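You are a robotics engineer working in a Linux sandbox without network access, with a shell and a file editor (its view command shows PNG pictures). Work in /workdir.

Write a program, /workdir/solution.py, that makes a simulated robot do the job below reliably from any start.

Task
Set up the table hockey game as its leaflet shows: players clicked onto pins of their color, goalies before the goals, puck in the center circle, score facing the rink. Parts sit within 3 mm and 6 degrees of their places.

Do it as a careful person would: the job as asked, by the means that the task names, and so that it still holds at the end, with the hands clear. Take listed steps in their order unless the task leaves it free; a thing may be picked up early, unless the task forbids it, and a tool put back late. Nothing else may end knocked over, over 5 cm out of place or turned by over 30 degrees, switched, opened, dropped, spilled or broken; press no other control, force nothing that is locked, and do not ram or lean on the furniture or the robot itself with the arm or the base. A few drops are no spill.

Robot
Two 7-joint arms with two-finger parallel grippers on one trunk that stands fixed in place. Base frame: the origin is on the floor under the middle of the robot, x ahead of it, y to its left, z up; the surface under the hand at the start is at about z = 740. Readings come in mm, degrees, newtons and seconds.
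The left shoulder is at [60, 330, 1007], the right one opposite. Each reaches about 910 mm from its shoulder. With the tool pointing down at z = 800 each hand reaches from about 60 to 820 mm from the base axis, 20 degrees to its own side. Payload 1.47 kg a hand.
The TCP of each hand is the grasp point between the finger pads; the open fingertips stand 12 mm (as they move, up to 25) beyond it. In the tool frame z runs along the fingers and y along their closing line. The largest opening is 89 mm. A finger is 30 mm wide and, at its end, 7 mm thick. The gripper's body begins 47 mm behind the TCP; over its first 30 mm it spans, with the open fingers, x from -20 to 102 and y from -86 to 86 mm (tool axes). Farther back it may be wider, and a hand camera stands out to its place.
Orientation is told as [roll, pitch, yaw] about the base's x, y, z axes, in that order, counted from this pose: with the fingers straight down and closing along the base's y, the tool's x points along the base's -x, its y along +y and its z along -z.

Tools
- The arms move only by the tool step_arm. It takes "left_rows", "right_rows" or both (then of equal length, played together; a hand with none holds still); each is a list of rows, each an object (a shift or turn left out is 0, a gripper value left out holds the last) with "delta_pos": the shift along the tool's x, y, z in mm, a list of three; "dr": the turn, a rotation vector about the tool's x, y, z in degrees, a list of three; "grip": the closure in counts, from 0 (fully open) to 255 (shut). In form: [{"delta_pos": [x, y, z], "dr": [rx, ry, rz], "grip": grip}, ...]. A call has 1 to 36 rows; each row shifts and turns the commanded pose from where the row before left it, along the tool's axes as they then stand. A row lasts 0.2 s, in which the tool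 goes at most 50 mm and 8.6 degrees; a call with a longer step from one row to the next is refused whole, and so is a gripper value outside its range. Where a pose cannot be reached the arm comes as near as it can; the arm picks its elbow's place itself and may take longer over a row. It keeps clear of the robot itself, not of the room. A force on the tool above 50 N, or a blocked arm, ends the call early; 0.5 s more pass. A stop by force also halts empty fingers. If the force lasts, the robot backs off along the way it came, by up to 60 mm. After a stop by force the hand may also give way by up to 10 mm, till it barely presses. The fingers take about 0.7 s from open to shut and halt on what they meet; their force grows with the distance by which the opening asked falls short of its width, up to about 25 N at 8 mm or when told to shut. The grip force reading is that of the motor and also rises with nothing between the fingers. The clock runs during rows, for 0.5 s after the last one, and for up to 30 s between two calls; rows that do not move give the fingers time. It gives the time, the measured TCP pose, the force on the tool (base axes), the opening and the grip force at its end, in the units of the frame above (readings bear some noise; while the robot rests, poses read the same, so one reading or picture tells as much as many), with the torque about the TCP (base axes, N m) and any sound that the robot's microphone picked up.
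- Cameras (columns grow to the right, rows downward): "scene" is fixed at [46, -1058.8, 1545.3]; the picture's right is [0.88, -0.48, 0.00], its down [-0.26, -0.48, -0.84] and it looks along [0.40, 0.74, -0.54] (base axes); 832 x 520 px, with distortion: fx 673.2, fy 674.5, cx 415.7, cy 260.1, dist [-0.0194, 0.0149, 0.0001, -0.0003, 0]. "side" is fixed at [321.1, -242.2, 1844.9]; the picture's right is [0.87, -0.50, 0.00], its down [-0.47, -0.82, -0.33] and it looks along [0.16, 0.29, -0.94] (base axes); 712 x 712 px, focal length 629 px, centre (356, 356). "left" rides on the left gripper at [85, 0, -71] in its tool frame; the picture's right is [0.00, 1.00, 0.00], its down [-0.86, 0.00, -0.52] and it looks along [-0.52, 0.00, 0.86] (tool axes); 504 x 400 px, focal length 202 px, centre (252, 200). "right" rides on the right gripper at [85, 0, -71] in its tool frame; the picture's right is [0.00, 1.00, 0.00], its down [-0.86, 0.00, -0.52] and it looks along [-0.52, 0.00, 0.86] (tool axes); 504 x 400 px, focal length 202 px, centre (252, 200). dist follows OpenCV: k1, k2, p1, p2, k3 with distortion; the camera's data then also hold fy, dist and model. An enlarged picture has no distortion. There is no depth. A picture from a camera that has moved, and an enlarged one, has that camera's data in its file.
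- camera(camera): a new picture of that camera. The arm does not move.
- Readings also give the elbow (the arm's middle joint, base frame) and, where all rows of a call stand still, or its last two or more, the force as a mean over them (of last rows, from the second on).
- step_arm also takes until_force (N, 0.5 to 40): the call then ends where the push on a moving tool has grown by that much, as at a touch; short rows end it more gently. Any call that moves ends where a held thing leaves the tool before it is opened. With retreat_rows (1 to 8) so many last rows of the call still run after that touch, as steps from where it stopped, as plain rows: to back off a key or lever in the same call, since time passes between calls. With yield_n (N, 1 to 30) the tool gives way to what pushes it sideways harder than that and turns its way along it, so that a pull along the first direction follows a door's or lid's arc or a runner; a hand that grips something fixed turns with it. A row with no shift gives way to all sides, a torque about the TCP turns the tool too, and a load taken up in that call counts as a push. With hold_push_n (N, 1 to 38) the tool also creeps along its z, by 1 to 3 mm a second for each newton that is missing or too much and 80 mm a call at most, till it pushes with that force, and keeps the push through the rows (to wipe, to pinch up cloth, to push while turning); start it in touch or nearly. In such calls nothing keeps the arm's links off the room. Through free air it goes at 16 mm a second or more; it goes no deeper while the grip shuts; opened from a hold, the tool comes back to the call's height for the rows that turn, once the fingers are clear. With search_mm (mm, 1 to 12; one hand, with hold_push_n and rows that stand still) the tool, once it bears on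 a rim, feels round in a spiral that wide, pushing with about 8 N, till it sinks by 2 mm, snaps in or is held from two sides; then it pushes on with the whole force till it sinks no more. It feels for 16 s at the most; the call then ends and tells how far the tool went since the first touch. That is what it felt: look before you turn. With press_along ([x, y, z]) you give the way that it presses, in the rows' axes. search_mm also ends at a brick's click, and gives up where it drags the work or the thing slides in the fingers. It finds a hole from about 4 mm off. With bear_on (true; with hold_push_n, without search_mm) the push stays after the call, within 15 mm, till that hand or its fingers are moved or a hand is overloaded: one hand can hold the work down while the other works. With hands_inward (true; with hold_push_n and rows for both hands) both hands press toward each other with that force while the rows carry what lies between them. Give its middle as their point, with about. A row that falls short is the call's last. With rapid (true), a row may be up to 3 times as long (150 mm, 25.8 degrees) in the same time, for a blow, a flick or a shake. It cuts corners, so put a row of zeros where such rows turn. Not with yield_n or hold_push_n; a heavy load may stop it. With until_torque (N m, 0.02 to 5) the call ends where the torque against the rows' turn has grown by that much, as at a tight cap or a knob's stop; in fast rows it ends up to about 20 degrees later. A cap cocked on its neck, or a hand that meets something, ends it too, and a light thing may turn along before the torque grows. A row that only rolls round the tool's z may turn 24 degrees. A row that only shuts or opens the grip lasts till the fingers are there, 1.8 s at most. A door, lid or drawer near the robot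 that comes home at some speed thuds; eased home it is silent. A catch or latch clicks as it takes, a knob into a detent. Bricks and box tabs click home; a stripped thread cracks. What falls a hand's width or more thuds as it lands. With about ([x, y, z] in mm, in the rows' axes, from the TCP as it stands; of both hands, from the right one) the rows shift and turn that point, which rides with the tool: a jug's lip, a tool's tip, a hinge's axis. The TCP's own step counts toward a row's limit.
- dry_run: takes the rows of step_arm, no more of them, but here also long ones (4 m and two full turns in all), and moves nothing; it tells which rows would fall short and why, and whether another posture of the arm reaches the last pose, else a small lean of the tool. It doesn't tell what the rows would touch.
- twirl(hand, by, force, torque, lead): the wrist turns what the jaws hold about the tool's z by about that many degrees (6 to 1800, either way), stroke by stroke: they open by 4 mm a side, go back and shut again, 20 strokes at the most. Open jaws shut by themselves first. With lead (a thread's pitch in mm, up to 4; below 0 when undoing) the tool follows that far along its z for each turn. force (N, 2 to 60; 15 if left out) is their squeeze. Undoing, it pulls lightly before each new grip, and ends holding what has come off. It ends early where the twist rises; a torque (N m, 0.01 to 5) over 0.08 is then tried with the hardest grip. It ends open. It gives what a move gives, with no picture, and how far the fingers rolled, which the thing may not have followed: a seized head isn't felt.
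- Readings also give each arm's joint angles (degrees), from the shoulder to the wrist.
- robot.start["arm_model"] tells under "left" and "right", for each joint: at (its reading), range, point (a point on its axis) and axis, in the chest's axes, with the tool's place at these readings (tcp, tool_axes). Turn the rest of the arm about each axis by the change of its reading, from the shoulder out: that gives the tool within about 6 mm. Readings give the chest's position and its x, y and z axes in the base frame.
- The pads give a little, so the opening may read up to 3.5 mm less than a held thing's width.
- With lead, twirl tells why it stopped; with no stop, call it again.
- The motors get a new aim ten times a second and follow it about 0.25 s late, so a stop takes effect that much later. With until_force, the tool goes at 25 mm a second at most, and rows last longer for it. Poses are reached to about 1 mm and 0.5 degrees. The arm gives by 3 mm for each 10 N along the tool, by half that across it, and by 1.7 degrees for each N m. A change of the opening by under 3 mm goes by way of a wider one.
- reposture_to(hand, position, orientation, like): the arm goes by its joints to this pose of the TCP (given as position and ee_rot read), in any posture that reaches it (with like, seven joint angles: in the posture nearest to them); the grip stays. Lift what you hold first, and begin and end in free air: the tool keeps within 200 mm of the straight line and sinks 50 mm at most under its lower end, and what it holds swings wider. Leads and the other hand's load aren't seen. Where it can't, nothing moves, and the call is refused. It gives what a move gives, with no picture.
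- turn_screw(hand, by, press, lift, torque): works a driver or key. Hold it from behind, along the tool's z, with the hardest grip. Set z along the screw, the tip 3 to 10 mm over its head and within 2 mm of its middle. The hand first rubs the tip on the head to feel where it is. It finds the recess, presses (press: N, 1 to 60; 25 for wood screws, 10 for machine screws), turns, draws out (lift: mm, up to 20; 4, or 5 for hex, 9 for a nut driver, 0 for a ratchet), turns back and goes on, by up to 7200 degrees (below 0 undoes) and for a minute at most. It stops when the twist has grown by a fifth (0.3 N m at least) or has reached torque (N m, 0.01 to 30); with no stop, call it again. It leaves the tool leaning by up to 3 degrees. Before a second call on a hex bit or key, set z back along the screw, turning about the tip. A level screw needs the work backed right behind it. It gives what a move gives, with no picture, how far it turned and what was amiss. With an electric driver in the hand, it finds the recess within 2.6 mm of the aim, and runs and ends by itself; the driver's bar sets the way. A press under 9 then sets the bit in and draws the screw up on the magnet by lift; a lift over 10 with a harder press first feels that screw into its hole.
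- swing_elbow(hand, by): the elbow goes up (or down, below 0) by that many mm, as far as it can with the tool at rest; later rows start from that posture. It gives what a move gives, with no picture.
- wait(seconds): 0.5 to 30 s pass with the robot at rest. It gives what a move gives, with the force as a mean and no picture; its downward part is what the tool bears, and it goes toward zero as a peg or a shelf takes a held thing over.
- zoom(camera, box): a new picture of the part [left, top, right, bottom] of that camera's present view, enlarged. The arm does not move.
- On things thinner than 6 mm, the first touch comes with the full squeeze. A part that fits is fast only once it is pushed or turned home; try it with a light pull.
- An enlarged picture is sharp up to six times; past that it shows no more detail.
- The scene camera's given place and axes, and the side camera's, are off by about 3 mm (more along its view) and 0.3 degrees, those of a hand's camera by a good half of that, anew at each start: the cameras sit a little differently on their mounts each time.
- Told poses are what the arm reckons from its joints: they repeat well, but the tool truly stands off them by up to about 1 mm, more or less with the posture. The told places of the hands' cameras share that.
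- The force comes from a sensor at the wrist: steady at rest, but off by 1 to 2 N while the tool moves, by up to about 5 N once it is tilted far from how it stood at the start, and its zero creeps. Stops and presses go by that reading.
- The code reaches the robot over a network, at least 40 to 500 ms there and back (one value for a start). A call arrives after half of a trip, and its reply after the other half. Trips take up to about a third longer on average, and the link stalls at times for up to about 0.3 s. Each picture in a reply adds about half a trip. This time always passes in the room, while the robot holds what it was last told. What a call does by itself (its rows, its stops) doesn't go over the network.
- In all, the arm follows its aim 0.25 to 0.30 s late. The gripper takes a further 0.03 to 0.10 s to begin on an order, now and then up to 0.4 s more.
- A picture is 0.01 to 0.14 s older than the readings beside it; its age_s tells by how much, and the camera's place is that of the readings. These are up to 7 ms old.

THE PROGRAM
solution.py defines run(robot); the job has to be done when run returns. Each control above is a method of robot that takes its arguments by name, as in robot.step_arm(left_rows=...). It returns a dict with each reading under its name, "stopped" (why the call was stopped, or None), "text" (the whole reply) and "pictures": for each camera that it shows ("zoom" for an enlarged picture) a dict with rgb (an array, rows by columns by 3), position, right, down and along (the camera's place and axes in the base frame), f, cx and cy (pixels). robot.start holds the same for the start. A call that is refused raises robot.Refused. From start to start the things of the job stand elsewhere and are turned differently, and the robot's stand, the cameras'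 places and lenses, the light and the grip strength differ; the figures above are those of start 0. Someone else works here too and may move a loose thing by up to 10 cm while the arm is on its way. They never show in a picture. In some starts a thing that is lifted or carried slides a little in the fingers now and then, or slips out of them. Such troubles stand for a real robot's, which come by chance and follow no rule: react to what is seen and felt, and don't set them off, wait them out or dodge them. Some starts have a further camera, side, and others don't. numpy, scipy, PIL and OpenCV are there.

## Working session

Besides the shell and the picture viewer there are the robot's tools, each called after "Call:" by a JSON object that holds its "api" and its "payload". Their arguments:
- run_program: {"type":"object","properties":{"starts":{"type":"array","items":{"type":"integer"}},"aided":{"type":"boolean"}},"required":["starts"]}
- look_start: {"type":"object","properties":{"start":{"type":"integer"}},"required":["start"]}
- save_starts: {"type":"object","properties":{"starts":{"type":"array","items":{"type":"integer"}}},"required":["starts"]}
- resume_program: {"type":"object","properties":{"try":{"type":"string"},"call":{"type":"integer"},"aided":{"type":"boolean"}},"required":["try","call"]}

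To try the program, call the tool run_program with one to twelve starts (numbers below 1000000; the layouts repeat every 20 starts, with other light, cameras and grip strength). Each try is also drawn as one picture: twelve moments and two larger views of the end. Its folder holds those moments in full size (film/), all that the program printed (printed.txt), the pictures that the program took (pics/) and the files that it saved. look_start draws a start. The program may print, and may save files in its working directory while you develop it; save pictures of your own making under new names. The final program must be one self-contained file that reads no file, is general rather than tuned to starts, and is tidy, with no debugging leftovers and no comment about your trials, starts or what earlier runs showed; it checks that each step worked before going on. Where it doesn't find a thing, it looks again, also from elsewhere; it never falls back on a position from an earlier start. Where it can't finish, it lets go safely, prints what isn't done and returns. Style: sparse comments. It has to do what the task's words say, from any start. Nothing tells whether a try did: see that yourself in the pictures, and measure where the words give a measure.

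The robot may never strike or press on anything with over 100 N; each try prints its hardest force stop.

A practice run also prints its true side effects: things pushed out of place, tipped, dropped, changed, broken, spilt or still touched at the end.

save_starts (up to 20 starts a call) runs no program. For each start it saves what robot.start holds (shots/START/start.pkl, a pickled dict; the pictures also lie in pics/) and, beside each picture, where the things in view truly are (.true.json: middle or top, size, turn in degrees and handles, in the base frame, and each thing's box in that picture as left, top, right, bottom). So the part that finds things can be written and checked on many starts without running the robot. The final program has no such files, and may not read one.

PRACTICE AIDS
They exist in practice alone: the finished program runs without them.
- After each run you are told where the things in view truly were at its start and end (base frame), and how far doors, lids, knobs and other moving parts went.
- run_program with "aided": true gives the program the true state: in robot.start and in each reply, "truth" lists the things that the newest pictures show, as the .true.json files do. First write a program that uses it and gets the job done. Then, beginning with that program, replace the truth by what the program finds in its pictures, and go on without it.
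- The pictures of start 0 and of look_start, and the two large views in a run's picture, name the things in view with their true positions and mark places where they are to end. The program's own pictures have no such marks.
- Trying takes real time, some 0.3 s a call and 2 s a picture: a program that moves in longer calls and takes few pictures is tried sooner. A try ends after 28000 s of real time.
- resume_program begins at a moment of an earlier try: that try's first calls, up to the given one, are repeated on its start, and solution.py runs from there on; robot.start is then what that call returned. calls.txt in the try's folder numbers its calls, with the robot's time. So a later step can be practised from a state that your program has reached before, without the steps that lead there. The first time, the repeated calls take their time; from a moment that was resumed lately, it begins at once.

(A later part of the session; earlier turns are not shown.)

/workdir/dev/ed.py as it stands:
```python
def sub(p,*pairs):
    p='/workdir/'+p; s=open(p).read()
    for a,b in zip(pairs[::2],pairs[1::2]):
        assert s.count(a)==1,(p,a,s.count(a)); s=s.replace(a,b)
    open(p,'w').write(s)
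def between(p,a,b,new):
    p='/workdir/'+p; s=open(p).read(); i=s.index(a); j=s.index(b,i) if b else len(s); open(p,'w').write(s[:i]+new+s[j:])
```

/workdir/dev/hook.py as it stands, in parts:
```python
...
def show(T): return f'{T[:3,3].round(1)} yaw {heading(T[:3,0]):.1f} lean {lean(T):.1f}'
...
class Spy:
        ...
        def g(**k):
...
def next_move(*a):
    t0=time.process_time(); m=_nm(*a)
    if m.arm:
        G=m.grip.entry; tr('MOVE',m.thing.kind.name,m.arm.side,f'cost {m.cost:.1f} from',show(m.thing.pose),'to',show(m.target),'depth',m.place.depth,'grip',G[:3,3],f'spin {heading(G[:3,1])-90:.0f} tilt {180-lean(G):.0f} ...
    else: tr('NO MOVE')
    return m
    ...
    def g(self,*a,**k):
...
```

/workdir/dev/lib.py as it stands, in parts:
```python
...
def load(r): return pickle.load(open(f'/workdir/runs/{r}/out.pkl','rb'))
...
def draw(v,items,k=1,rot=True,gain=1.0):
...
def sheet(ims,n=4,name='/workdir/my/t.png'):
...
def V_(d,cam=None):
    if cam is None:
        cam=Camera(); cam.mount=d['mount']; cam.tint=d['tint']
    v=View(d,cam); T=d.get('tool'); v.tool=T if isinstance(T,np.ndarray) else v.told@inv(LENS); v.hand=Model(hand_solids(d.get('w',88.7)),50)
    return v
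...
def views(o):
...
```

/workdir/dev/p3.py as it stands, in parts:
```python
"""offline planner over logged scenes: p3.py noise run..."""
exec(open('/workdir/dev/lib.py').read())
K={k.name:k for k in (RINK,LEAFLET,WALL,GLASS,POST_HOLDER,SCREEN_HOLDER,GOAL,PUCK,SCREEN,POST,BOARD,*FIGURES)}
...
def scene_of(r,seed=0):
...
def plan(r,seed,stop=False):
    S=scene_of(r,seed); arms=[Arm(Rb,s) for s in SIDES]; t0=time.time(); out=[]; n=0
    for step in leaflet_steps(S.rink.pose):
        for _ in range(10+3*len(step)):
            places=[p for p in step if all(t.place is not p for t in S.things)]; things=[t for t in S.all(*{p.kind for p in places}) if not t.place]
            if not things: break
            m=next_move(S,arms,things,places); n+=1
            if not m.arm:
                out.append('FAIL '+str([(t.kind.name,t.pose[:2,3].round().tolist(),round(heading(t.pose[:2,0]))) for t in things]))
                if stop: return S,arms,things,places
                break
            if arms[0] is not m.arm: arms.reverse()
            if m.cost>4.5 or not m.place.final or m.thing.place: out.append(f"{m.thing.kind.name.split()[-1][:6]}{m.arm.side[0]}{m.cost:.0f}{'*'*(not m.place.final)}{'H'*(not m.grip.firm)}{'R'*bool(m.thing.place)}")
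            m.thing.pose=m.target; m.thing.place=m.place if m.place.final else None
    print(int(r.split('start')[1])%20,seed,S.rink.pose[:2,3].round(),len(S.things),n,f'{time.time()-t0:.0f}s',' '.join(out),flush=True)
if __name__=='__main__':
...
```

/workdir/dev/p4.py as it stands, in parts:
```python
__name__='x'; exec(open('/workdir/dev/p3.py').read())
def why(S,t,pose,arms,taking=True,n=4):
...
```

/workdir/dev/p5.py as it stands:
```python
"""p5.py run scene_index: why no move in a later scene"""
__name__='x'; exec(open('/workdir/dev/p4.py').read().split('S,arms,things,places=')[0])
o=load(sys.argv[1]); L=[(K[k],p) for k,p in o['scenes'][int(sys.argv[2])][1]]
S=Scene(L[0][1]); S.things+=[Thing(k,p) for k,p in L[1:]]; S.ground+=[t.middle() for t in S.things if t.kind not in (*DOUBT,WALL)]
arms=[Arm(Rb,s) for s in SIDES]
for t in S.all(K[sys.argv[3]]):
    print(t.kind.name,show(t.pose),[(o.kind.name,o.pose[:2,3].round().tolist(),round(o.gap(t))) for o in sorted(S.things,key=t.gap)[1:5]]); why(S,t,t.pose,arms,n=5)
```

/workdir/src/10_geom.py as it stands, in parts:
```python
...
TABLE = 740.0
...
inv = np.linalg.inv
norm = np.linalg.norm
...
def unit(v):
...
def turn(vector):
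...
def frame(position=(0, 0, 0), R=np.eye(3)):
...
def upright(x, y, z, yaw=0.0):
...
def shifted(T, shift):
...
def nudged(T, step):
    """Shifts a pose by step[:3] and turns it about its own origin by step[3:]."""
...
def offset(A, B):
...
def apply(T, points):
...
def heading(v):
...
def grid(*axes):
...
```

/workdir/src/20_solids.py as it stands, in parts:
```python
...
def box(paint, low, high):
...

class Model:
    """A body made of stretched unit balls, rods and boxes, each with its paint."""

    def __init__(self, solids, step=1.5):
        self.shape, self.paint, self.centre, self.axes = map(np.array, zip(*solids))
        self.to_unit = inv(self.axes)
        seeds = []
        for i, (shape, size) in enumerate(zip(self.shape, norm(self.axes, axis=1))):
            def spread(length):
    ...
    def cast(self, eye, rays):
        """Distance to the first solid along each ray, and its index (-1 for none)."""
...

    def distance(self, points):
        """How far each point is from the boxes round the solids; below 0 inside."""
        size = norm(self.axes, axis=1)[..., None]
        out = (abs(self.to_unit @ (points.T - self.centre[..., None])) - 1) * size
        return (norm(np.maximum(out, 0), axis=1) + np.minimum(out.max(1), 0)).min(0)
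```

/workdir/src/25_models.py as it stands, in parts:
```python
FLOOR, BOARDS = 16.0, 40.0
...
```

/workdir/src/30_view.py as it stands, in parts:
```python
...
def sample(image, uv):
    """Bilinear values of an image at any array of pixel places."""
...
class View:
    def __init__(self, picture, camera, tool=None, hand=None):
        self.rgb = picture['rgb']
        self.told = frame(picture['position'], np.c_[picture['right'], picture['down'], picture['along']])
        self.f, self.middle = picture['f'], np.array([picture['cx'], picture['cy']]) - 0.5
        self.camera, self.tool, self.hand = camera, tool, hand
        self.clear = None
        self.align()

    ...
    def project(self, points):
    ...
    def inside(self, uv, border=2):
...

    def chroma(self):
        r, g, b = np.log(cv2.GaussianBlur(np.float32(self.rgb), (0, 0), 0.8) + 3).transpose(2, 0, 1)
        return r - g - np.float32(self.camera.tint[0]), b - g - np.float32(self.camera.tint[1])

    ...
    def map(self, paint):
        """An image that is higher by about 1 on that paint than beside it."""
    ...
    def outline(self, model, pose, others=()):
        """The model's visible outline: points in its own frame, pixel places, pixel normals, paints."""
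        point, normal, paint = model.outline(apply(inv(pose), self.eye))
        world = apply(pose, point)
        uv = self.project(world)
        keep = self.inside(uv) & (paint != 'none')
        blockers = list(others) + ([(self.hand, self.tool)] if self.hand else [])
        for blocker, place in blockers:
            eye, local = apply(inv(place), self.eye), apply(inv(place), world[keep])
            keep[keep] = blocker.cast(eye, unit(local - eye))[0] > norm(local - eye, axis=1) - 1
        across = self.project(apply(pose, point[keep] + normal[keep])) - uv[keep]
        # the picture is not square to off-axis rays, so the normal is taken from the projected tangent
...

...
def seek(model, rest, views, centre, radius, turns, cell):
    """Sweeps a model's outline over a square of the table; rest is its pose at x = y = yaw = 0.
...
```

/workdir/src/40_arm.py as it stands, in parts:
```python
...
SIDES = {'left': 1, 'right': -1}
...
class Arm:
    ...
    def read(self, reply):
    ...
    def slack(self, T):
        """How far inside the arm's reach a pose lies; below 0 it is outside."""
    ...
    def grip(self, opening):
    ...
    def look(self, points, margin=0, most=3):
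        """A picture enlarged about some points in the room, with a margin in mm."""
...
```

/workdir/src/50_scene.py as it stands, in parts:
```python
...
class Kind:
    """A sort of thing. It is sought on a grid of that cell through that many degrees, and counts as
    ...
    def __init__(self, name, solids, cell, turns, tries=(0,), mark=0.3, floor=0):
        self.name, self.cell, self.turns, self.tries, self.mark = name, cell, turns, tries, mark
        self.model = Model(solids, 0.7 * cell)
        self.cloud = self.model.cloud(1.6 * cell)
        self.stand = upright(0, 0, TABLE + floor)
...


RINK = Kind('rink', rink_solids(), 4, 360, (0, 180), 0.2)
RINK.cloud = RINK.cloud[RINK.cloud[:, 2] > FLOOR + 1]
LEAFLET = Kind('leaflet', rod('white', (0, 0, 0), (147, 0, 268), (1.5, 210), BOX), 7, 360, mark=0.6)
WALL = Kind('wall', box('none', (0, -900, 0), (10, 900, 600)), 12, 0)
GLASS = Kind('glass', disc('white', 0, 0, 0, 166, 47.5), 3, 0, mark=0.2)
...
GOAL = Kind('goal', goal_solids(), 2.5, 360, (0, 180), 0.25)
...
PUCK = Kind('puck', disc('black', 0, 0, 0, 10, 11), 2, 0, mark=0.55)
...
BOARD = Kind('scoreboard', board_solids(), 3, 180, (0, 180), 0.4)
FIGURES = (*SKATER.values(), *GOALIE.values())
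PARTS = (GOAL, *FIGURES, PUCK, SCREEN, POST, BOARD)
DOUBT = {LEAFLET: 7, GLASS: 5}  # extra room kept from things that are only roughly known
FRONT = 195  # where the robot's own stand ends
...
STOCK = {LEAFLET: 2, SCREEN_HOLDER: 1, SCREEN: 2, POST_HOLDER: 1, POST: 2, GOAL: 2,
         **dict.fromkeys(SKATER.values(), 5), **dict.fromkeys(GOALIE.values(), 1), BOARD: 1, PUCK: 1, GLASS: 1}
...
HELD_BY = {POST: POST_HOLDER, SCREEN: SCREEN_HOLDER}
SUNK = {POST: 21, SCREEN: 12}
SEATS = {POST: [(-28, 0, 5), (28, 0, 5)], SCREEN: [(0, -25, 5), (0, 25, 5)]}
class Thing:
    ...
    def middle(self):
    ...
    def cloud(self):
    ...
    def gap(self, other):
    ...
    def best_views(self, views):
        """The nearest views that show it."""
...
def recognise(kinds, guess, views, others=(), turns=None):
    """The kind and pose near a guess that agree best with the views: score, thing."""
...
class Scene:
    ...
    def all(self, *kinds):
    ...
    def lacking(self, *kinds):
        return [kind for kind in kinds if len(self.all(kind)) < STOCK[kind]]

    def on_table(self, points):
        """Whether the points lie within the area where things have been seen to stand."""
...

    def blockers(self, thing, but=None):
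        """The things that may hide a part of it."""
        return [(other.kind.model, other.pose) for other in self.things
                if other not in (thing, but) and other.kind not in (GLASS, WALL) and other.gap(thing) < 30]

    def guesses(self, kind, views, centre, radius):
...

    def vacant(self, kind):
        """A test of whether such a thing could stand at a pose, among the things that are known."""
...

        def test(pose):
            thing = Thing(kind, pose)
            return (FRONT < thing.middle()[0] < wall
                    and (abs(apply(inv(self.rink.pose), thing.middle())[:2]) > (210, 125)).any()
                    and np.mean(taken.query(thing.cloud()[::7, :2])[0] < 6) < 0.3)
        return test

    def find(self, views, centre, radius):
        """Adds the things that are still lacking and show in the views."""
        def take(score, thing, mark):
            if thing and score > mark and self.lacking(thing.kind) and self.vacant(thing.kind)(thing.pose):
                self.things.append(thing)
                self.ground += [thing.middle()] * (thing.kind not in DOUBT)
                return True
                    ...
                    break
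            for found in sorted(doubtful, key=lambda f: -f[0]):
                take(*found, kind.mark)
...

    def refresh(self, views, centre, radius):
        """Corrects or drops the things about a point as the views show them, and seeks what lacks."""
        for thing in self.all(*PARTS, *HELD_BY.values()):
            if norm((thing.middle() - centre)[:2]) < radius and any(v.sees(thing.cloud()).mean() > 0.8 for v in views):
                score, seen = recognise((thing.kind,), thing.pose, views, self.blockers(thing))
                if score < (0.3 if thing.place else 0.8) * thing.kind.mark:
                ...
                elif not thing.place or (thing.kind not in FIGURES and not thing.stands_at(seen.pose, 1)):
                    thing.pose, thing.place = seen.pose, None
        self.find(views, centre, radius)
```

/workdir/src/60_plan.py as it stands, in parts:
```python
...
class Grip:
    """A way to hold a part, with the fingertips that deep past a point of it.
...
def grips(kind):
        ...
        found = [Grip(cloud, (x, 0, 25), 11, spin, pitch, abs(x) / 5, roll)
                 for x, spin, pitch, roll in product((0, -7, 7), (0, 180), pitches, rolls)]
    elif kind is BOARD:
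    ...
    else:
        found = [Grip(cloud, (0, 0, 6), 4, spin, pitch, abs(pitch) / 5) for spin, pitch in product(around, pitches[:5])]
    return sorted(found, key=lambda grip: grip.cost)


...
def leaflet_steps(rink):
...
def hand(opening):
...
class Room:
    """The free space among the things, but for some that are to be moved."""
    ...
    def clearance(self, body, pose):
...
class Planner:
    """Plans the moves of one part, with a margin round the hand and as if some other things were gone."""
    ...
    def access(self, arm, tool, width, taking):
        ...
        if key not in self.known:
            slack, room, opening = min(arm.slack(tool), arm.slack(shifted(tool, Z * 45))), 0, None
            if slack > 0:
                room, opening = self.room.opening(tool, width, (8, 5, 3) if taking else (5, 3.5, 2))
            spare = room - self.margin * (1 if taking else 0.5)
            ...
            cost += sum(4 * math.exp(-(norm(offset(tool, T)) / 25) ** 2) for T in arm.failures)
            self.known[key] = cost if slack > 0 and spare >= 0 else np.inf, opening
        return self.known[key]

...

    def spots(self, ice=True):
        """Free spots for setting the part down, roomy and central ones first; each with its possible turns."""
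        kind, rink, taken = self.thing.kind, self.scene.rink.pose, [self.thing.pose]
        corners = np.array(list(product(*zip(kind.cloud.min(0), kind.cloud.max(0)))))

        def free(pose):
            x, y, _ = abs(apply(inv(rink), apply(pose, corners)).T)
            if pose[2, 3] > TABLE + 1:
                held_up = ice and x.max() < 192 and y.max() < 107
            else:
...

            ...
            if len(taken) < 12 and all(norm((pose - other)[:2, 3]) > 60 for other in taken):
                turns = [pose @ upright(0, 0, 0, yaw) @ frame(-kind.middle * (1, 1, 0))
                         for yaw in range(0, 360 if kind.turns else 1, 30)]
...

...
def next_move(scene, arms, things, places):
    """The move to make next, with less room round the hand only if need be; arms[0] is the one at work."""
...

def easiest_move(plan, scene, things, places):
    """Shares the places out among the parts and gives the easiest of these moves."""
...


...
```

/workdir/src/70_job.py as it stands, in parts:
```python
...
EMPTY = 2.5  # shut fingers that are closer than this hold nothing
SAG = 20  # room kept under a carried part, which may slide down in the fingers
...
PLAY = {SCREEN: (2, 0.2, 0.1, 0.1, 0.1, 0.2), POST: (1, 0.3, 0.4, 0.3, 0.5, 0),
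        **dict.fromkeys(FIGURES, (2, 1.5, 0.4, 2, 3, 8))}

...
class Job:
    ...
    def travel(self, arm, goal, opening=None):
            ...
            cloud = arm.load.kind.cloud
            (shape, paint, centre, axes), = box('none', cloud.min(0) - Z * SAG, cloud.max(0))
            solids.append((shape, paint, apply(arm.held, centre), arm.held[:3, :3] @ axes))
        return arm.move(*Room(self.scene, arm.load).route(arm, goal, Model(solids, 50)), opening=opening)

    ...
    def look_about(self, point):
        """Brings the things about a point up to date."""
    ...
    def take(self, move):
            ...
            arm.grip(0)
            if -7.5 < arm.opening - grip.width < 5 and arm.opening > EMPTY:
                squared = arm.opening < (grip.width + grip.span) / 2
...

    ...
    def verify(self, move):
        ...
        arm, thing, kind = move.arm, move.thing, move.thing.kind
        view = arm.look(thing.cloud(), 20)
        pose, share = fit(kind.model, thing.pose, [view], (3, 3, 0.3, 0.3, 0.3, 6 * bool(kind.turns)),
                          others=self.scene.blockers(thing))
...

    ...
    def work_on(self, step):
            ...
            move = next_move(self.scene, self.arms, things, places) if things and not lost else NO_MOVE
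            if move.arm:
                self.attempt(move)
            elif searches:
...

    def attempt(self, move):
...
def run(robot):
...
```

```bash
cd /workdir; export OMP_NUM_THREADS=1 OPENBLAS_NUM_THREADS=1; cat > /tmp/e.py <<'E'
exec(open('/workdir/dev/ed.py').read())
sub('src/30_view.py',
'''    def chroma(self):''','''    def unhidden(self, points, others):
        """Whether points lie in the picture with neither the hand nor the other bodies before them."""
        keep = self.inside(self.project(points))
        for body, pose in [*others, (self.hand, self.tool)]:
            eye, local = apply(inv(pose), self.eye), apply(inv(pose), points[keep])
            keep[keep] = body.cast(eye, unit(local - eye))[0] > norm(local - eye, axis=1) - 1
        return keep

    def chroma(self):''',
'''        keep = self.inside(uv) & (paint != 'none')
        blockers = list(others) + ([(self.hand, self.tool)] if self.hand else [])
        for blocker, place in blockers:
            eye, local = apply(inv(place), self.eye), apply(inv(place), world[keep])
            keep[keep] = blocker.cast(eye, unit(local - eye))[0] > norm(local - eye, axis=1) - 1
''','''        keep = paint != 'none'
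        keep[keep] = self.unhidden(world[keep], others)
''',
"def __init__(self, picture, camera, tool=None, hand=None):","def __init__(self, picture, camera, tool, hand):",
'''        """The model's visible outline: points in its own frame, pixel places, pixel normals, paints."""''',
'''        """The model's visible outline: points in its own frame, pixel places, normals, pixels per mm, paints."""''')
sub('src/50_scene.py',
'''    def blockers(self, thing, but=None):
        """The things that may hide a part of it."""
        return [(other.kind.model, other.pose) for other in self.things
                if other not in (thing, but) and other.kind not in (GLASS, WALL) and other.gap(thing) < 30]
''','''    def blockers(self, thing, but=None, within=30):
        """The things that may hide a part of it."""
        return [(other.kind.model, other.pose) for other in self.things
                if other not in (thing, but) and other.kind not in (GLASS, WALL) and other.gap(thing) < within]
''',
'''
    def refresh(self''','''        for board in self.all(BOARD):
            self.read_score(board, views)

    def read_score(self, board, views):
        """Turns the scoreboard's pose round if the views show its digits on the other side."""
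        def shown(pose):
            spots, others = apply(pose, DIGITS), self.blockers(board, within=150)
            facing = {view: unit(spots.mean(0) - view.eye) @ pose[:3, 1] - 0.15 for view in views}
            return sum(weight * np.mean(seen * (sample(view.map('yellow'), view.project(spots)) - 0.15))
                       for view, weight in facing.items() if weight > 0 and (seen := view.unhidden(spots, others)).any())
        turned = board.pose @ upright(0, 0, 0, 180)
        if shown(turned) > shown(board.pose) + 0.01:
            board.pose, board.place = turned, None

    def refresh(self''',
"score, seen = recognise((thing.kind,), thing.pose, views, self.blockers(thing))","score, seen = recognise((thing.kind,), thing.pose, views, self.blockers(thing), (0,))",
"SUNK = {","DIGITS = grid(np.r_[-39:-18:2, 19:40:2], [-11], np.arange(5, 31, 2)).reshape(-1, 3)\nSUNK = {")
sub('dev/lib.py',"v=View(d,cam); T=d.get('tool')","v=View(d,cam,None,None); T=d.get('tool')")
E
python3 /tmp/e.py; cat > dev/b4.py <<'E'
__name__='x'; exec(open('/workdir/dev/p3.py').read())
for r in sys.argv[1:]:
    o=load(r); V=[v for v in views(o)[:47] if 'overview' in v.by]; S=scene_of(r); out=[]
    for b in S.all(BOARD):
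        p=b.pose
        for yaw in (0,180):
            b.pose=p@upright(0,0,0,yaw); S.read_score(b,V); out.append(round(abs(offset(b.pose,p)[5])))
    print(r,out,end=' | ',flush=True)
E
(python3 dev/b4.py 020_start0 024_start41 020_start2 020_start3 020_start4 022_start25 020_start6 022_start27 022_start48 025_start55 > /tmp/a.txt 2>&1 &) ; python3 dev/b4.py 020_start10 022_start31 022_start32 024_start53 022_start54 022_start56 022_start37 022_start38 022_start39 025_start43; sleep 5; cat /tmp/a.txt
cat > dev/p6.py <<'E'
"""someone moves a part: does the planner still get it placed? p6.py n kinds run..."""
__name__='x'; exec(open('/workdir/dev/p3.py').read())
def trial(r,kind,seed):
    S=scene_of(r,seed); g=np.random.default_rng(seed); arms=[Arm(Rb,s) for s in SIDES]
    for step in leaflet_steps(S.rink.pose):
        if any(p.kind is kind for p in step): break
        for p in step:
            for t in [t for t in S.all(p.kind) if not t.place][:1]: t.pose,t.place=p.pose,p
    if not S.all(kind): return
    t=g.choice(S.all(kind)); old=t.pose; R=Room(S,t)
    for _ in range(200):
        T=nudged(old,np.r_[turn(Z*g.uniform(0,360))@X*g.uniform(40,100),0,0,g.uniform(-10,10)]); t.pose=T; c=t.cloud()
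        if R.clearance(kind.hull,T)>8 and S.vacant(kind) and (abs(apply(inv(S.rink.pose),t.middle())[:2])>(210,125)).any() and c[:,0].min()>215 and S.on_table(t.middle()[None]): break
    else: return
    near=[(o.kind.name,round(o.gap(t))) for o in sorted(S.things,key=t.gap)[1:4]]; t0=time.time(); worst=0
    for n in range(10+3*len(step)):
        places=[p for p in step if all(x.place is not p for x in S.things)]; things=[x for x in S.all(*{p.kind for p in places}) if not x.place]
        if not things: return n-len(step),worst
        m=next_move(S,arms,things,places)
        if not m.arm: break
        if arms[0] is not m.arm: arms.reverse()
        worst=max(worst,m.cost); m.thing.pose=m.target; m.thing.place=m.place if m.place.final else None
    print('FAIL',r,kind.name,seed,n,T[:2,3].round(),round(heading(T[:2,0])),near,f'{time.time()-t0:.0f}s',flush=True); return 99,99
if __name__=='x' and 'p6' in sys.argv[0]:
  for kn in sys.argv[2].split(','):
    res=np.array([x for r in sys.argv[3:] for seed in range(1,1+int(sys.argv[1])) if (x:=trial(r,K[kn.replace('_',' ')],seed))])
    print(kn,len(res),'fail',(res[:,0]==99).sum(),'extra moves',((res[:,0]>0)&(res[:,0]<99)).sum(),'cost>8',((res[:,1]>8)&(res[:,1]<99)).sum(),flush=True)
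E
echo "020_start0 024_start41 020_start2 020_start3 020_start4 022_start25 020_start6 022_start27 022_start48 024_start49" > dev/la.txt; echo "020_start10 022_start31 022_start32 024_start53 022_start54 024_start55 022_start56 022_start37 022_start38 022_start39" > dev/lb.txt
(timeout 500 python3 dev/p6.py 10 goal $(cat dev/la.txt) > /tmp/a.txt 2>&1 &) ; timeout 500 python3 dev/p6.py 10 goal $(cat dev/lb.txt); sleep 20; cat /tmp/a.txt
```

```text
020_start10 [0, 0] | 022_start31 [0, 0] | 022_start32 [0, 0] | 024_start53 [0, 0] | 022_start54 [0, 0] | 022_start56 [0, 0] | 022_start37 [0, 0] | 022_start38 [0, 0] | 022_start39 [0, 0] | 025_start43 [0, 0] | 020_start0 [0, 0] | 024_start41 [0, 0] | 020_start2 [0, 0] | 020_start3 [0, 0] | 020_start4 [0, 0] | 022_start25 [0, 0] | 020_start6 [0, 0] | 022_start27 [0, 0] | 022_start48 [0, 0] | 025_start55 [0, 0] | FAIL 022_start37 goal 2 1 [ 705. -212.] 4 [('leaflet', 30), ('post holder', 79), ('rink', 79)] 7s
FAIL 022_start37 goal 3 1 [ 737. -209.] 14 [('leaflet', 57), ('rink', 106), ('orange goalie', 112)] 7s
FAIL 022_start37 goal 7 1 [ 703. -209.] 4 [('leaflet', 36), ('rink', 77), ('post holder', 78)] 7s
FAIL 022_start37 goal 8 1 [ 734. -242.] 7 [('leaflet', 60), ('orange goalie', 78), ('post holder', 93)] 7s
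FAIL 022_start25 goal 2 1 [ 566. -402.] -8 [('post holder', 12), ('glass', 22), ('post', 29)] 11s
FAIL 024_start49 goal 3 1 [ 678. -122.] 92 [('leaflet', 29), ('rink', 99), ('wall', 112)] 11s
FAIL 024_start49 goal 8 1 [ 689. -115.] 95 [('leaflet', 42), ('wall', 106), ('rink', 111)] 10s
FAIL 024_start49 goal 10 1 [ 681. -112.] 87 [('leaflet', 34), ('rink', 103), ('wall', 103)] 10s
goal 100 fail 4 extra moves 2 cost>8 3Traceback (most recent call last):
  File "/workdir/dev/p6.py", line 26, in <module>
    res=np.array([x for r in sys.argv[3:] for seed in range(1,1+int(sys.argv[1])) if (x:=trial(r,K[kn.replace('_',' ')],seed))])
                                                                                         ~~~~~^^^^^^^^^^^^^^^^^^^^^^^^^^^^^^^
  File "/workdir/dev/p6.py", line 15, in trial
    near=[(o.kind.name,round(o.gap(t))) for o in sorted(S.things,key=t.gap)[1:4]]; t0=time.time(); worst=0
                       ~~~~~^^^^^^^^^^
OverflowError: cannot convert float infinity to integer
```

```bash
cd /workdir; export OMP_NUM_THREADS=1 OPENBLAS_NUM_THREADS=1; sed -i 's/round(o.gap(t))/round(min(o.gap(t),999))/' dev/p6.py dev/p5.py dev/p4.py; python3 dev/p5.py 025_start38 1 goal | tail -6; sed -i 's/product((0, -7, 7), (0, 180), pitches, rolls)/product((0, -6, 6, -11), (0, 180), pitches, rolls)/' src/60_plan.py;  python3 dev/p5.py 025_start38 1 goal | tail -6
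```

```text
goal [ 609.59 -236.27  740.04] yaw -172.00 lean 0.00 [('rink', [470.0, -70.0], 8), ('leaflet', [674.0, -70.0], 30), ('orange skater', [644.0, -354.0], 73), ('post holder', [569.0, -395.0], 78)]
    r spin-180 tilt10 w65 slack-12 room0.1 rink J[  6.  33.   0. 105.  15.  43. 167.]
    r spin0 tilt10 w65 slack45 room-0.7 rink J[ 10.  28.   0. 117.  -1.  25.   2.]
    r spin-180 tilt10 w65 slack-3 room-0.8 rink J[  13.   34.    0.  104.  -14.   44. -164.]
    r spin1 tilt11 w65 slack46 room-1.2 rink J[  9.  29.   0. 116.  11.  25. -10.]
    r spin-181 tilt11 w65 slack-9 room-1.2 rink J[  11.   29.    0.  116.  -13.   26. -166.]
goal [ 609.59 -236.27  740.04] yaw -172.00 lean 0.00 [('rink', [470.0, -70.0], 8), ('leaflet', [674.0, -70.0], 30), ('orange skater', [644.0, -354.0], 73), ('post holder', [569.0, -395.0], 78)]
    r spin-180 tilt10 w65 slack-4 room3.0 rink J[  13.   34.    0.  103.  -14.   44. -165.]
    r spin2 tilt14 w65 slack53 room1.2 rink J[  8.  30.   0. 115.  22.  28. -20.]
    r spin-178 tilt14 w65 slack6 room1.2 rink J[  8.  30.   0. 115.  22.  28. 160.]
    r spin0 tilt10 w65 slack46 room1.2 rink J[ 10.  29.   0. 116.  -1.  25.   2.]
    r spin1 tilt11 w65 slack47 room1.2 rink J[  9.  29.   0. 115.  11.  26.  -9.]
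```

```bash
cd /workdir; export OMP_NUM_THREADS=1 OPENBLAS_NUM_THREADS=1; python3 - <<'E'
exec(open('/workdir/dev/ed.py').read())
sub('dev/p6.py',"and c[:,0].min()>215 and","and not any(((q:=apply(inv(l.pose),c))[:,0]>-6).__and__(abs(q[:,1])<215).any() for l in S.all(LEAFLET)) and c[:,0].min()>215 and","R.clearance(kind.hull,T)>8","R.clearance(kind.hull,T)>6")
sub('src/60_plan.py',"product((0, -6, 6, -11), (0, 180), pitches, rolls)","product((0, -6, 6, -11), (0, 180), (*pitches, -5, 5, -15, 15), rolls)")
E
python3 dev/p5.py 025_start38 1 goal | tail -5 | head -2
(timeout 560 python3 dev/p6.py 12 goal,puck,scoreboard $(cat dev/la.txt) > /tmp/a.txt 2>&1 &) ; timeout 540 python3 dev/p6.py 12 goal,puck,scoreboard $(cat dev/lb.txt); sleep 15; cat /tmp/a.txt
```

```text
    r spin0 tilt5 w65 slack71 room2.2 leaflet J[ 10.  31.   0. 110.  -0.  34.   2.]
    r spin-0 tilt7 w65 slack74 room1.8 rink J[ 11.  31.   0. 110.  -9.  35.  11.]
FAIL 022_start39 goal 1 1 [731.  77.] -21 [('leaflet', 25), ('screen holder', 59), ('end screen', 83)] 12s
goal 120 fail 1 extra moves 5 cost>8 12
FAIL 022_start54 puck 7 0 [389. 113.] 6 [('rink', 7), ('goal', 89), ('purple skater', 95)] 2s
FAIL 024_start55 puck 7 0 [706.  55.] 6 [('leaflet', 40), ('rink', 100), ('screen holder', 101)] 1s
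FAIL 022_start38 puck 4 0 [505. 150.] 10 [('rink', 7), ('goal', 27), ('purple goalie', 80)] 3s
FAIL 022_start39 puck 9 0 [523.  39.] 3 [('rink', 7), ('goal', 24), ('screen holder', 42)] 3s
puck 120 fail 4 extra moves 2 cost>8 6
scoreboard 120 fail 0 extra moves 0 cost>8 0
goal 120 fail 0 extra moves 5 cost>8 5
FAIL 020_start4 puck 9 0 [378.  48.] 3 [('rink', 7), ('goal', 57), ('purple goalie', 107)] 2s
FAIL 024_start49 puck 7 0 [284. 213.] 4 [('rink', 7), ('goal', 94), ('purple skater', 99)] 2s
puck 120 fail 2 extra moves 0 cost>8 2
scoreboard 108 fail 0 extra moves 0 cost>8 3
```

```bash
cd /workdir; export OMP_NUM_THREADS=1 OPENBLAS_NUM_THREADS=1; cp -r src dev/src_before_fallen; cat > /tmp/e.py <<'E'
exec(open('/workdir/dev/ed.py').read())
sub('src/20_solids.py','''class Model:''','''def moved(solids, T):
    return [(shape, paint, apply(T, centre), T[:3, :3] @ axes) for shape, paint, centre, axes in solids]


class Model:''',
'''    def distance(self''','''    def lowest(self, pose):
        return (apply(pose, self.centre)[:, 2] - abs(pose[2, :3] @ self.axes).sum(1)).min()

    def distance(self''')
sub('src/50_scene.py',
'''        self.model = Model(solids, 0.7 * cell)
''','''        self.solids, self.model, self.standing = solids, Model(solids, 0.7 * cell), self
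''',
'''

RINK = Kind(''','''

class Fallen(Kind):
    """A part that lies at that pose, to be gripped about that height of its own and let go of with some lean left."""

    def __init__(self, kind, lying, hold, lean_left=0):
        super().__init__(f'fallen {kind.name}', moved(kind.solids, lying), kind.cell, 360, (0, 180), kind.mark)
        leaning = frame(R=turn(Y * lean_left))
        self.standing, self.hold = kind, apply(lying, Z * hold)
        self.righted = shifted(leaning, -Z * apply(leaning, kind.cloud)[:, 2].min()) @ inv(lying)


RINK = Kind(''',
'''DOUBT = {''','''FALLEN = [Fallen(GOAL, frame((11, 0, 28.7), turn(Y * -106)), 20, -16), Fallen(GOAL, frame((-19, 0, 5.3), turn(Y * 95)), 20, 5),
          *(Fallen(kind, frame((-32, 0, 11), turn(Y * 90) @ turn(Z * roll)), 41)
            for kind, roll in product(FIGURES, (-90, -30, -150, 20, 160)))]
DOUBT = {''',
'''        return [kind for kind in kinds if len(self.all(kind)) < STOCK[kind]]
''','''        return [kind for kind in kinds if sum(thing.kind.standing is kind for thing in self.things) < STOCK[kind]]
''',
'''    def vacant(self, kind):''','''    def strays(self, kind, views, centre, radius):
        """Scores and things of a kind that may have fallen over or on to the ice."""
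        for form, floor in product((kind, *(f for f in FALLEN if f.standing is kind)), (0, FLOOR)):
            if kind in PARTS and kind not in HELD_BY and (floor or form is not kind):
                where = (self.rink.pose[:3, 3], 180) if floor else (centre, radius)
                guesses = seek(form.model, shifted(form.stand, Z * floor), views, *where, form.turns, form.cell)
                for guess in islice(filter(self.vacant(form), guesses), 2):
                    yield recognise((form,), guess, views, self.blockers(Thing(form, guess)))

    def vacant(self, kind):''',
'''            return (FRONT < thing.middle()[0] < wall
                    and (abs(apply(inv(self.rink.pose), thing.middle())[:2]) > (210, 125)).any()
''','''            within = (abs(apply(inv(self.rink.pose), thing.middle())[:2]) < (210, 125)).all()
            return (FRONT < thing.middle()[0] < wall and within == (pose[2, 3] > TABLE + FLOOR - 4)
''',
'''    def find(self, views, centre, radius):''','''    def find(self, views, centre, radius, astray=False):''',
"self.lacking(thing.kind) and self.vacant","self.lacking(thing.kind.standing) and self.vacant",
"self.ground += [thing.middle()] * (thing.kind not in DOUBT)","self.ground += [thing.middle()] * (thing.kind not in DOUBT and not astray)",
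'''            for found in sorted(doubtful''','''            if astray and self.lacking(kind):
                doubtful += self.strays(kind, views, centre, radius)
            for found in sorted(doubtful''',
"for thing in self.all(*PARTS, *HELD_BY.values()):","for thing in self.all(*PARTS, *FALLEN, *HELD_BY.values()):",
'''                    thing.pose, thing.place = seen.pose, None
        self.find(views, centre, radius)''','''                    thing.pose, thing.place = seen.pose, None
        self.find(views, centre, radius, astray=True)''')
sub('src/60_plan.py',
'''    else:
        found = [Grip(cloud, (0, 0, 6), 4, spin, pitch, abs(pitch) / 5) for spin, pitch in product(around, pitches[:5])]
''','''    elif kind is PUCK:
        found = [Grip(cloud, turn(Z * spin) @ (x, 0, 6), 4, spin, pitch, abs(pitch) / 5 + abs(x) / 2)
                 for x, spin, pitch in product((0, -5, 5), around, pitches[:5])]
    else:
        found = [Grip(cloud, kind.hold, 12, spin, pitch, 0)
                 for spin, pitch in product((0, 180), (*pitches, -35, -40, 45, 50, 55))]
''',
'''            if slack > 0:
''','''            if slack > 0 and hand(round(width)).lowest(tool) > TABLE:
''',
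"slack, room, opening = min(arm.slack(tool), arm.slack(shifted(tool, Z * 45))), 0, None","slack, room, opening = min(arm.slack(tool), arm.slack(shifted(tool, Z * 45))), -np.inf, None",
"cost if slack > 0 and spare >= 0 else","cost if spare >= 0 else",
'''    def spots(self, ice=True):
        """Free spots for setting the part down, roomy and central ones first; each with its possible turns."""
''','''    def spots(self, ice=True, rest=frame()):
        """Free spots for setting the part down, roomy and central ones first; each with its possible turns."""
''',
'''        def free(pose):
            x, y, _ = abs(apply(inv(rink), apply(pose, corners)).T)
            if pose[2, 3] > TABLE + 1:
''','''        def free(pose):
            x, y, _ = abs(apply(inv(rink), apply(pose, corners)).T)
            if pose[2, 3] - rest[2, 3] > TABLE + 1:
''',
"@ frame(-kind.middle * (1, 1, 0))","@ shifted(rest, -apply(rest, kind.middle) * (1, 1, 0))",
'''def easiest_move(''','''def righting_move(scene, arms, thing):
    """A move toward standing a fallen part on a free spot."""
    spots = Planner(scene, arms, 0, thing).spots(rest=thing.kind.righted)
    return next_move(scene, arms, [thing], sum(islice(spots, 4), []))


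def easiest_move(''')
sub('src/70_job.py',
'''            (shape, paint, centre, axes), = box('none', cloud.min(0) - Z * SAG, cloud.max(0))
            solids.append((shape, paint, apply(arm.held, centre), arm.held[:3, :3] @ axes))
''','''            solids += moved(box('none', cloud.min(0) - Z * SAG, cloud.max(0)), arm.held)
''',
"        **dict.fromkeys(FIGURES, (2, 1.5, 0.4, 2, 3, 8))}","        **dict.fromkeys(FIGURES, (2, 1.5, 0.4, 2, 3, 8)), **dict.fromkeys(FALLEN, (0,) * 6)}",
"if -7.5 < arm.opening - grip.width < 5 and arm.opening > EMPTY:","if arm.opening > EMPTY and (-7.5 < arm.opening - grip.width < 5 or thing.kind in FALLEN):",
'''        view = arm.look(thing.cloud(), 20)
''','''        if kind in FALLEN:
            self.scene.things.remove(thing)
            return self.look_about(thing.middle())
        view = arm.look(thing.cloud(), 20)
''',
'''            if move.arm:
                self.attempt(move)''','''            for thing in self.scene.all(*FALLEN):
                move = move if move.arm else righting_move(self.scene, self.arms, thing)
            if move.arm:
                self.attempt(move)''')
E
python3 /tmp/e.py; cat > dev/g2.py <<'E'
"""fallen parts in the final surveys of the drop tests"""
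__name__='x'; exec(open('/workdir/dev/p3.py').read())
ims=[]
for r in sys.argv[1:]:
    o=load(r); V=[v for v in views(o)[-36:]]; S=scene_of(r); t0=time.process_time()
    _st=S.strays
    def st(kind,*a):
        f=sorted(_st(kind,*a),key=lambda f:-f[0]); print('  ',kind.name,[(f'{s:.2f}',FALLEN.index(t.kind) if t.kind in FALLEN else 'up',t.pose[:3,3].round().astype(int).tolist()) for s,t in f[:7] if t]); return f
    S.strays=st; old=list(S.things)
    S.refresh(V,S.rink.pose[:3,3],560); print(r,'lacking',[k.name for k in S.lacking(*STOCK)],f'{time.process_time()-t0:.0f}s')
    pickle.dump([(FALLEN.index(t.kind) if t.kind in FALLEN else t.kind.name,t.pose) for t in S.things],open(f'/workdir/dev/scenes/{r}_fallen.pkl','wb'))
    for t in S.things:
        if t not in old:
            print('    new',t.kind.name,show(t.pose)); v=t.best_views(V)[0]; im=draw(v,[(t.kind.model,t.pose)],2,rot=False,gain=1.2); c=(v.project(t.middle())*2).astype(int)
            im=np.pad(im,((150,150),(150,150),(0,0)))[c[1]:c[1]+300,c[0]:c[0]+300]; ims.append(im)
sheet(ims,5,f'/workdir/my/t{sys.argv[1][-2:]}.png')
E
(python3 dev/g2.py 025_start42 025_start43 > /tmp/a.txt 2>&1 &); python3 dev/g2.py 025_start46 025_start52; sleep 25; cat /tmp/a.txt
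```

```text
   goal [('0.67', 0, [513, -367, 740]), ('0.24', 1, [512, -367, 740]), ('0.18', 1, [504, -399, 740]), ('0.15', 0, [532, -324, 740]), ('0.03', 'up', [578, 7, 756]), ('-0.00', 'up', [600, -65, 756])]
   purple skater [('0.35', 2, [374, 144, 740]), ('0.27', 3, [376, 143, 740]), ('0.24', 4, [377, 142, 740]), ('0.23', 5, [374, 144, 740]), ('0.16', 6, [380, 141, 740]), ('0.12', 2, [369, 128, 740]), ('0.11', 5, [368, 128, 740])]
025_start46 lacking [] 107s
    new fallen goal [ 513.11 -366.68  740.38] yaw -111.36 lean 0.00
    new fallen purple skater [374.48 143.79 739.93] yaw 63.45 lean 0.00
   goal [('0.80', 0, [563, -395, 740]), ('0.26', 1, [563, -391, 740]), ('0.20', 1, [530, -394, 740]), ('0.18', 0, [609, -396, 740]), ('0.06', 'up', [577, -49, 756]), ('0.03', 1, [595, -6, 756]), ('0.02', 1, [621, -39, 756])]
   purple skater [('0.33', 2, [547, 240, 740]), ('0.33', 5, [547, 240, 740]), ('0.32', 6, [547, 239, 740]), ('0.31', 3, [547, 239, 740]), ('0.31', 4, [547, 239, 740]), ('0.18', 5, [530, 238, 740]), ('0.17', 6, [530, 237, 740])]
025_start52 lacking ['goal'] 118s
    new fallen goal [ 562.8  -394.72  740.22] yaw 178.20 lean 0.00
    new fallen purple skater [547.01 239.75 740.06] yaw -0.47 lean 0.00
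    new orange skater [ 431.06 -342.9   740.25] yaw 60.96 lean 0.00
   goal [('0.45', 1, [288, 323, 740]), ('0.30', 1, [318, 322, 740]), ('0.11', 0, [317, 322, 740]), ('0.11', 0, [282, 320, 740])]
   purple skater [('0.33', 2, [477, 459, 740]), ('0.30', 5, [477, 459, 740]), ('0.28', 6, [477, 459, 740]), ('0.26', 4, [477, 459, 740]), ('0.26', 3, [477, 459, 740]), ('0.16', 5, [486, 473, 740]), ('0.15', 3, [487, 472, 740])]
   orange skater [('0.27', 7, [666, -180, 740]), ('0.23', 8, [662, -179, 740]), ('0.13', 11, [652, -178, 740]), ('0.11', 11, [663, -198, 740]), ('0.10', 10, [656, -232, 740]), ('0.10', 9, [656, -232, 740]), ('0.10', 10, [340, 39, 756])]
025_start42 lacking ['orange skater'] 193s
    new goal [ 281.16 -222.69  739.8 ] yaw 165.42 lean 0.00
    new fallen goal [288.   323.47 739.94] yaw 175.98 lean 0.00
    new fallen purple skater [477.29 459.05 740.1 ] yaw -122.56 lean 0.00
   end screen []
   goal [('0.70', 0, [563, -516, 740]), ('0.61', 0, [541, 211, 740]), ('0.23', 1, [562, -518, 740]), ('0.17', 1, [530, -516, 740])]
025_start43 lacking ['end screen'] 18s
    new fallen goal [ 563.36 -516.34  740.05] yaw 170.69 lean 0.00
    new fallen goal [541.48 210.61 740.26] yaw -151.49 lean 0.00
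    new puck [786.23 188.63 740.  ] yaw 0.00 lean 0.00
```

```bash
cd /workdir; python3 - <<'E'
import cv2,numpy as np
a=[cv2.imread(f'/workdir/my/t{n}.png') for n in (42,46)]
cv2.imwrite('/workdir/my/t.png',np.vstack(a))
E
```

```text
(no output)
```

View /workdir/my/t.png

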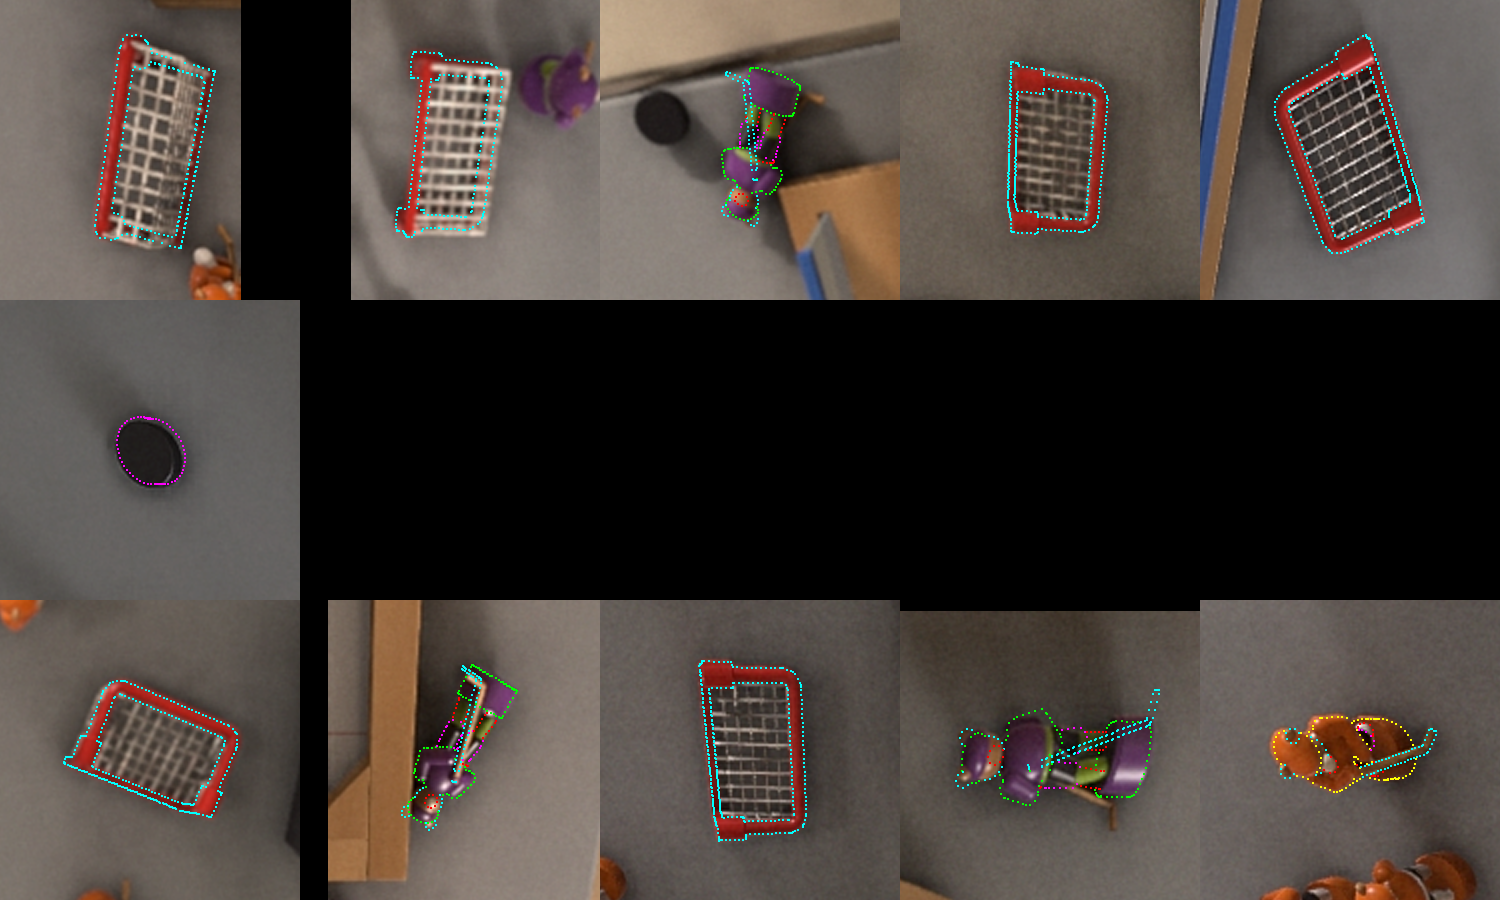

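```bash
cd /workdir; wc -l src/*.py; ls dev; ls runs | tail -20
```

```text
   81 src/10_geom.py
  129 src/20_solids.py
   85 src/25_models.py
  258 src/30_view.py
  162 src/40_arm.py
  195 src/50_scene.py
  260 src/60_plan.py
  375 src/70_job.py
 1545 total
RK.pkl
a.txt
b.txt
b1.py
b2.py
b3.py
b4.py
bias.py
build.py
c1.py
col.py
d1.py
d2.py
d3.py
d4.py
d5.py
d6.py
drop.py
ed.py
exp1.py
exp2.py
exp3.py
exp4.py
f1.py
f2.py
fig1.py
figP.pkl
g1.py
g2.py
goal1.py
hand1.py
hook.py
la.txt
lay0.pkl
lay10.pkl
lay14.pkl
lay16.pkl
lay3.pkl
lay4.pkl
lay8.pkl
lb.txt
lib.py
m1.py
m2.py
m3.py
m4.py
m5.py
p1.py
p2.py
p3.py
p4.py
p5.py
p6.py
q1.py
q2.py
q3.py
rest1.py
rink1.py
rink2.py
s0.py
s1.py
s2.py
s3.py
s4.py
scenes
src_before_fallen
sum.py
t1.py
tr.sh
tt.py
v1.py
024_start27
024_start37
024_start38
024_start39
024_start41
024_start49
024_start53
024_start54
024_start55
024_start56
025_start37
025_start38
025_start41
025_start42
025_start43
025_start46
025_start52
025_start55
025_start56
025_start57
```

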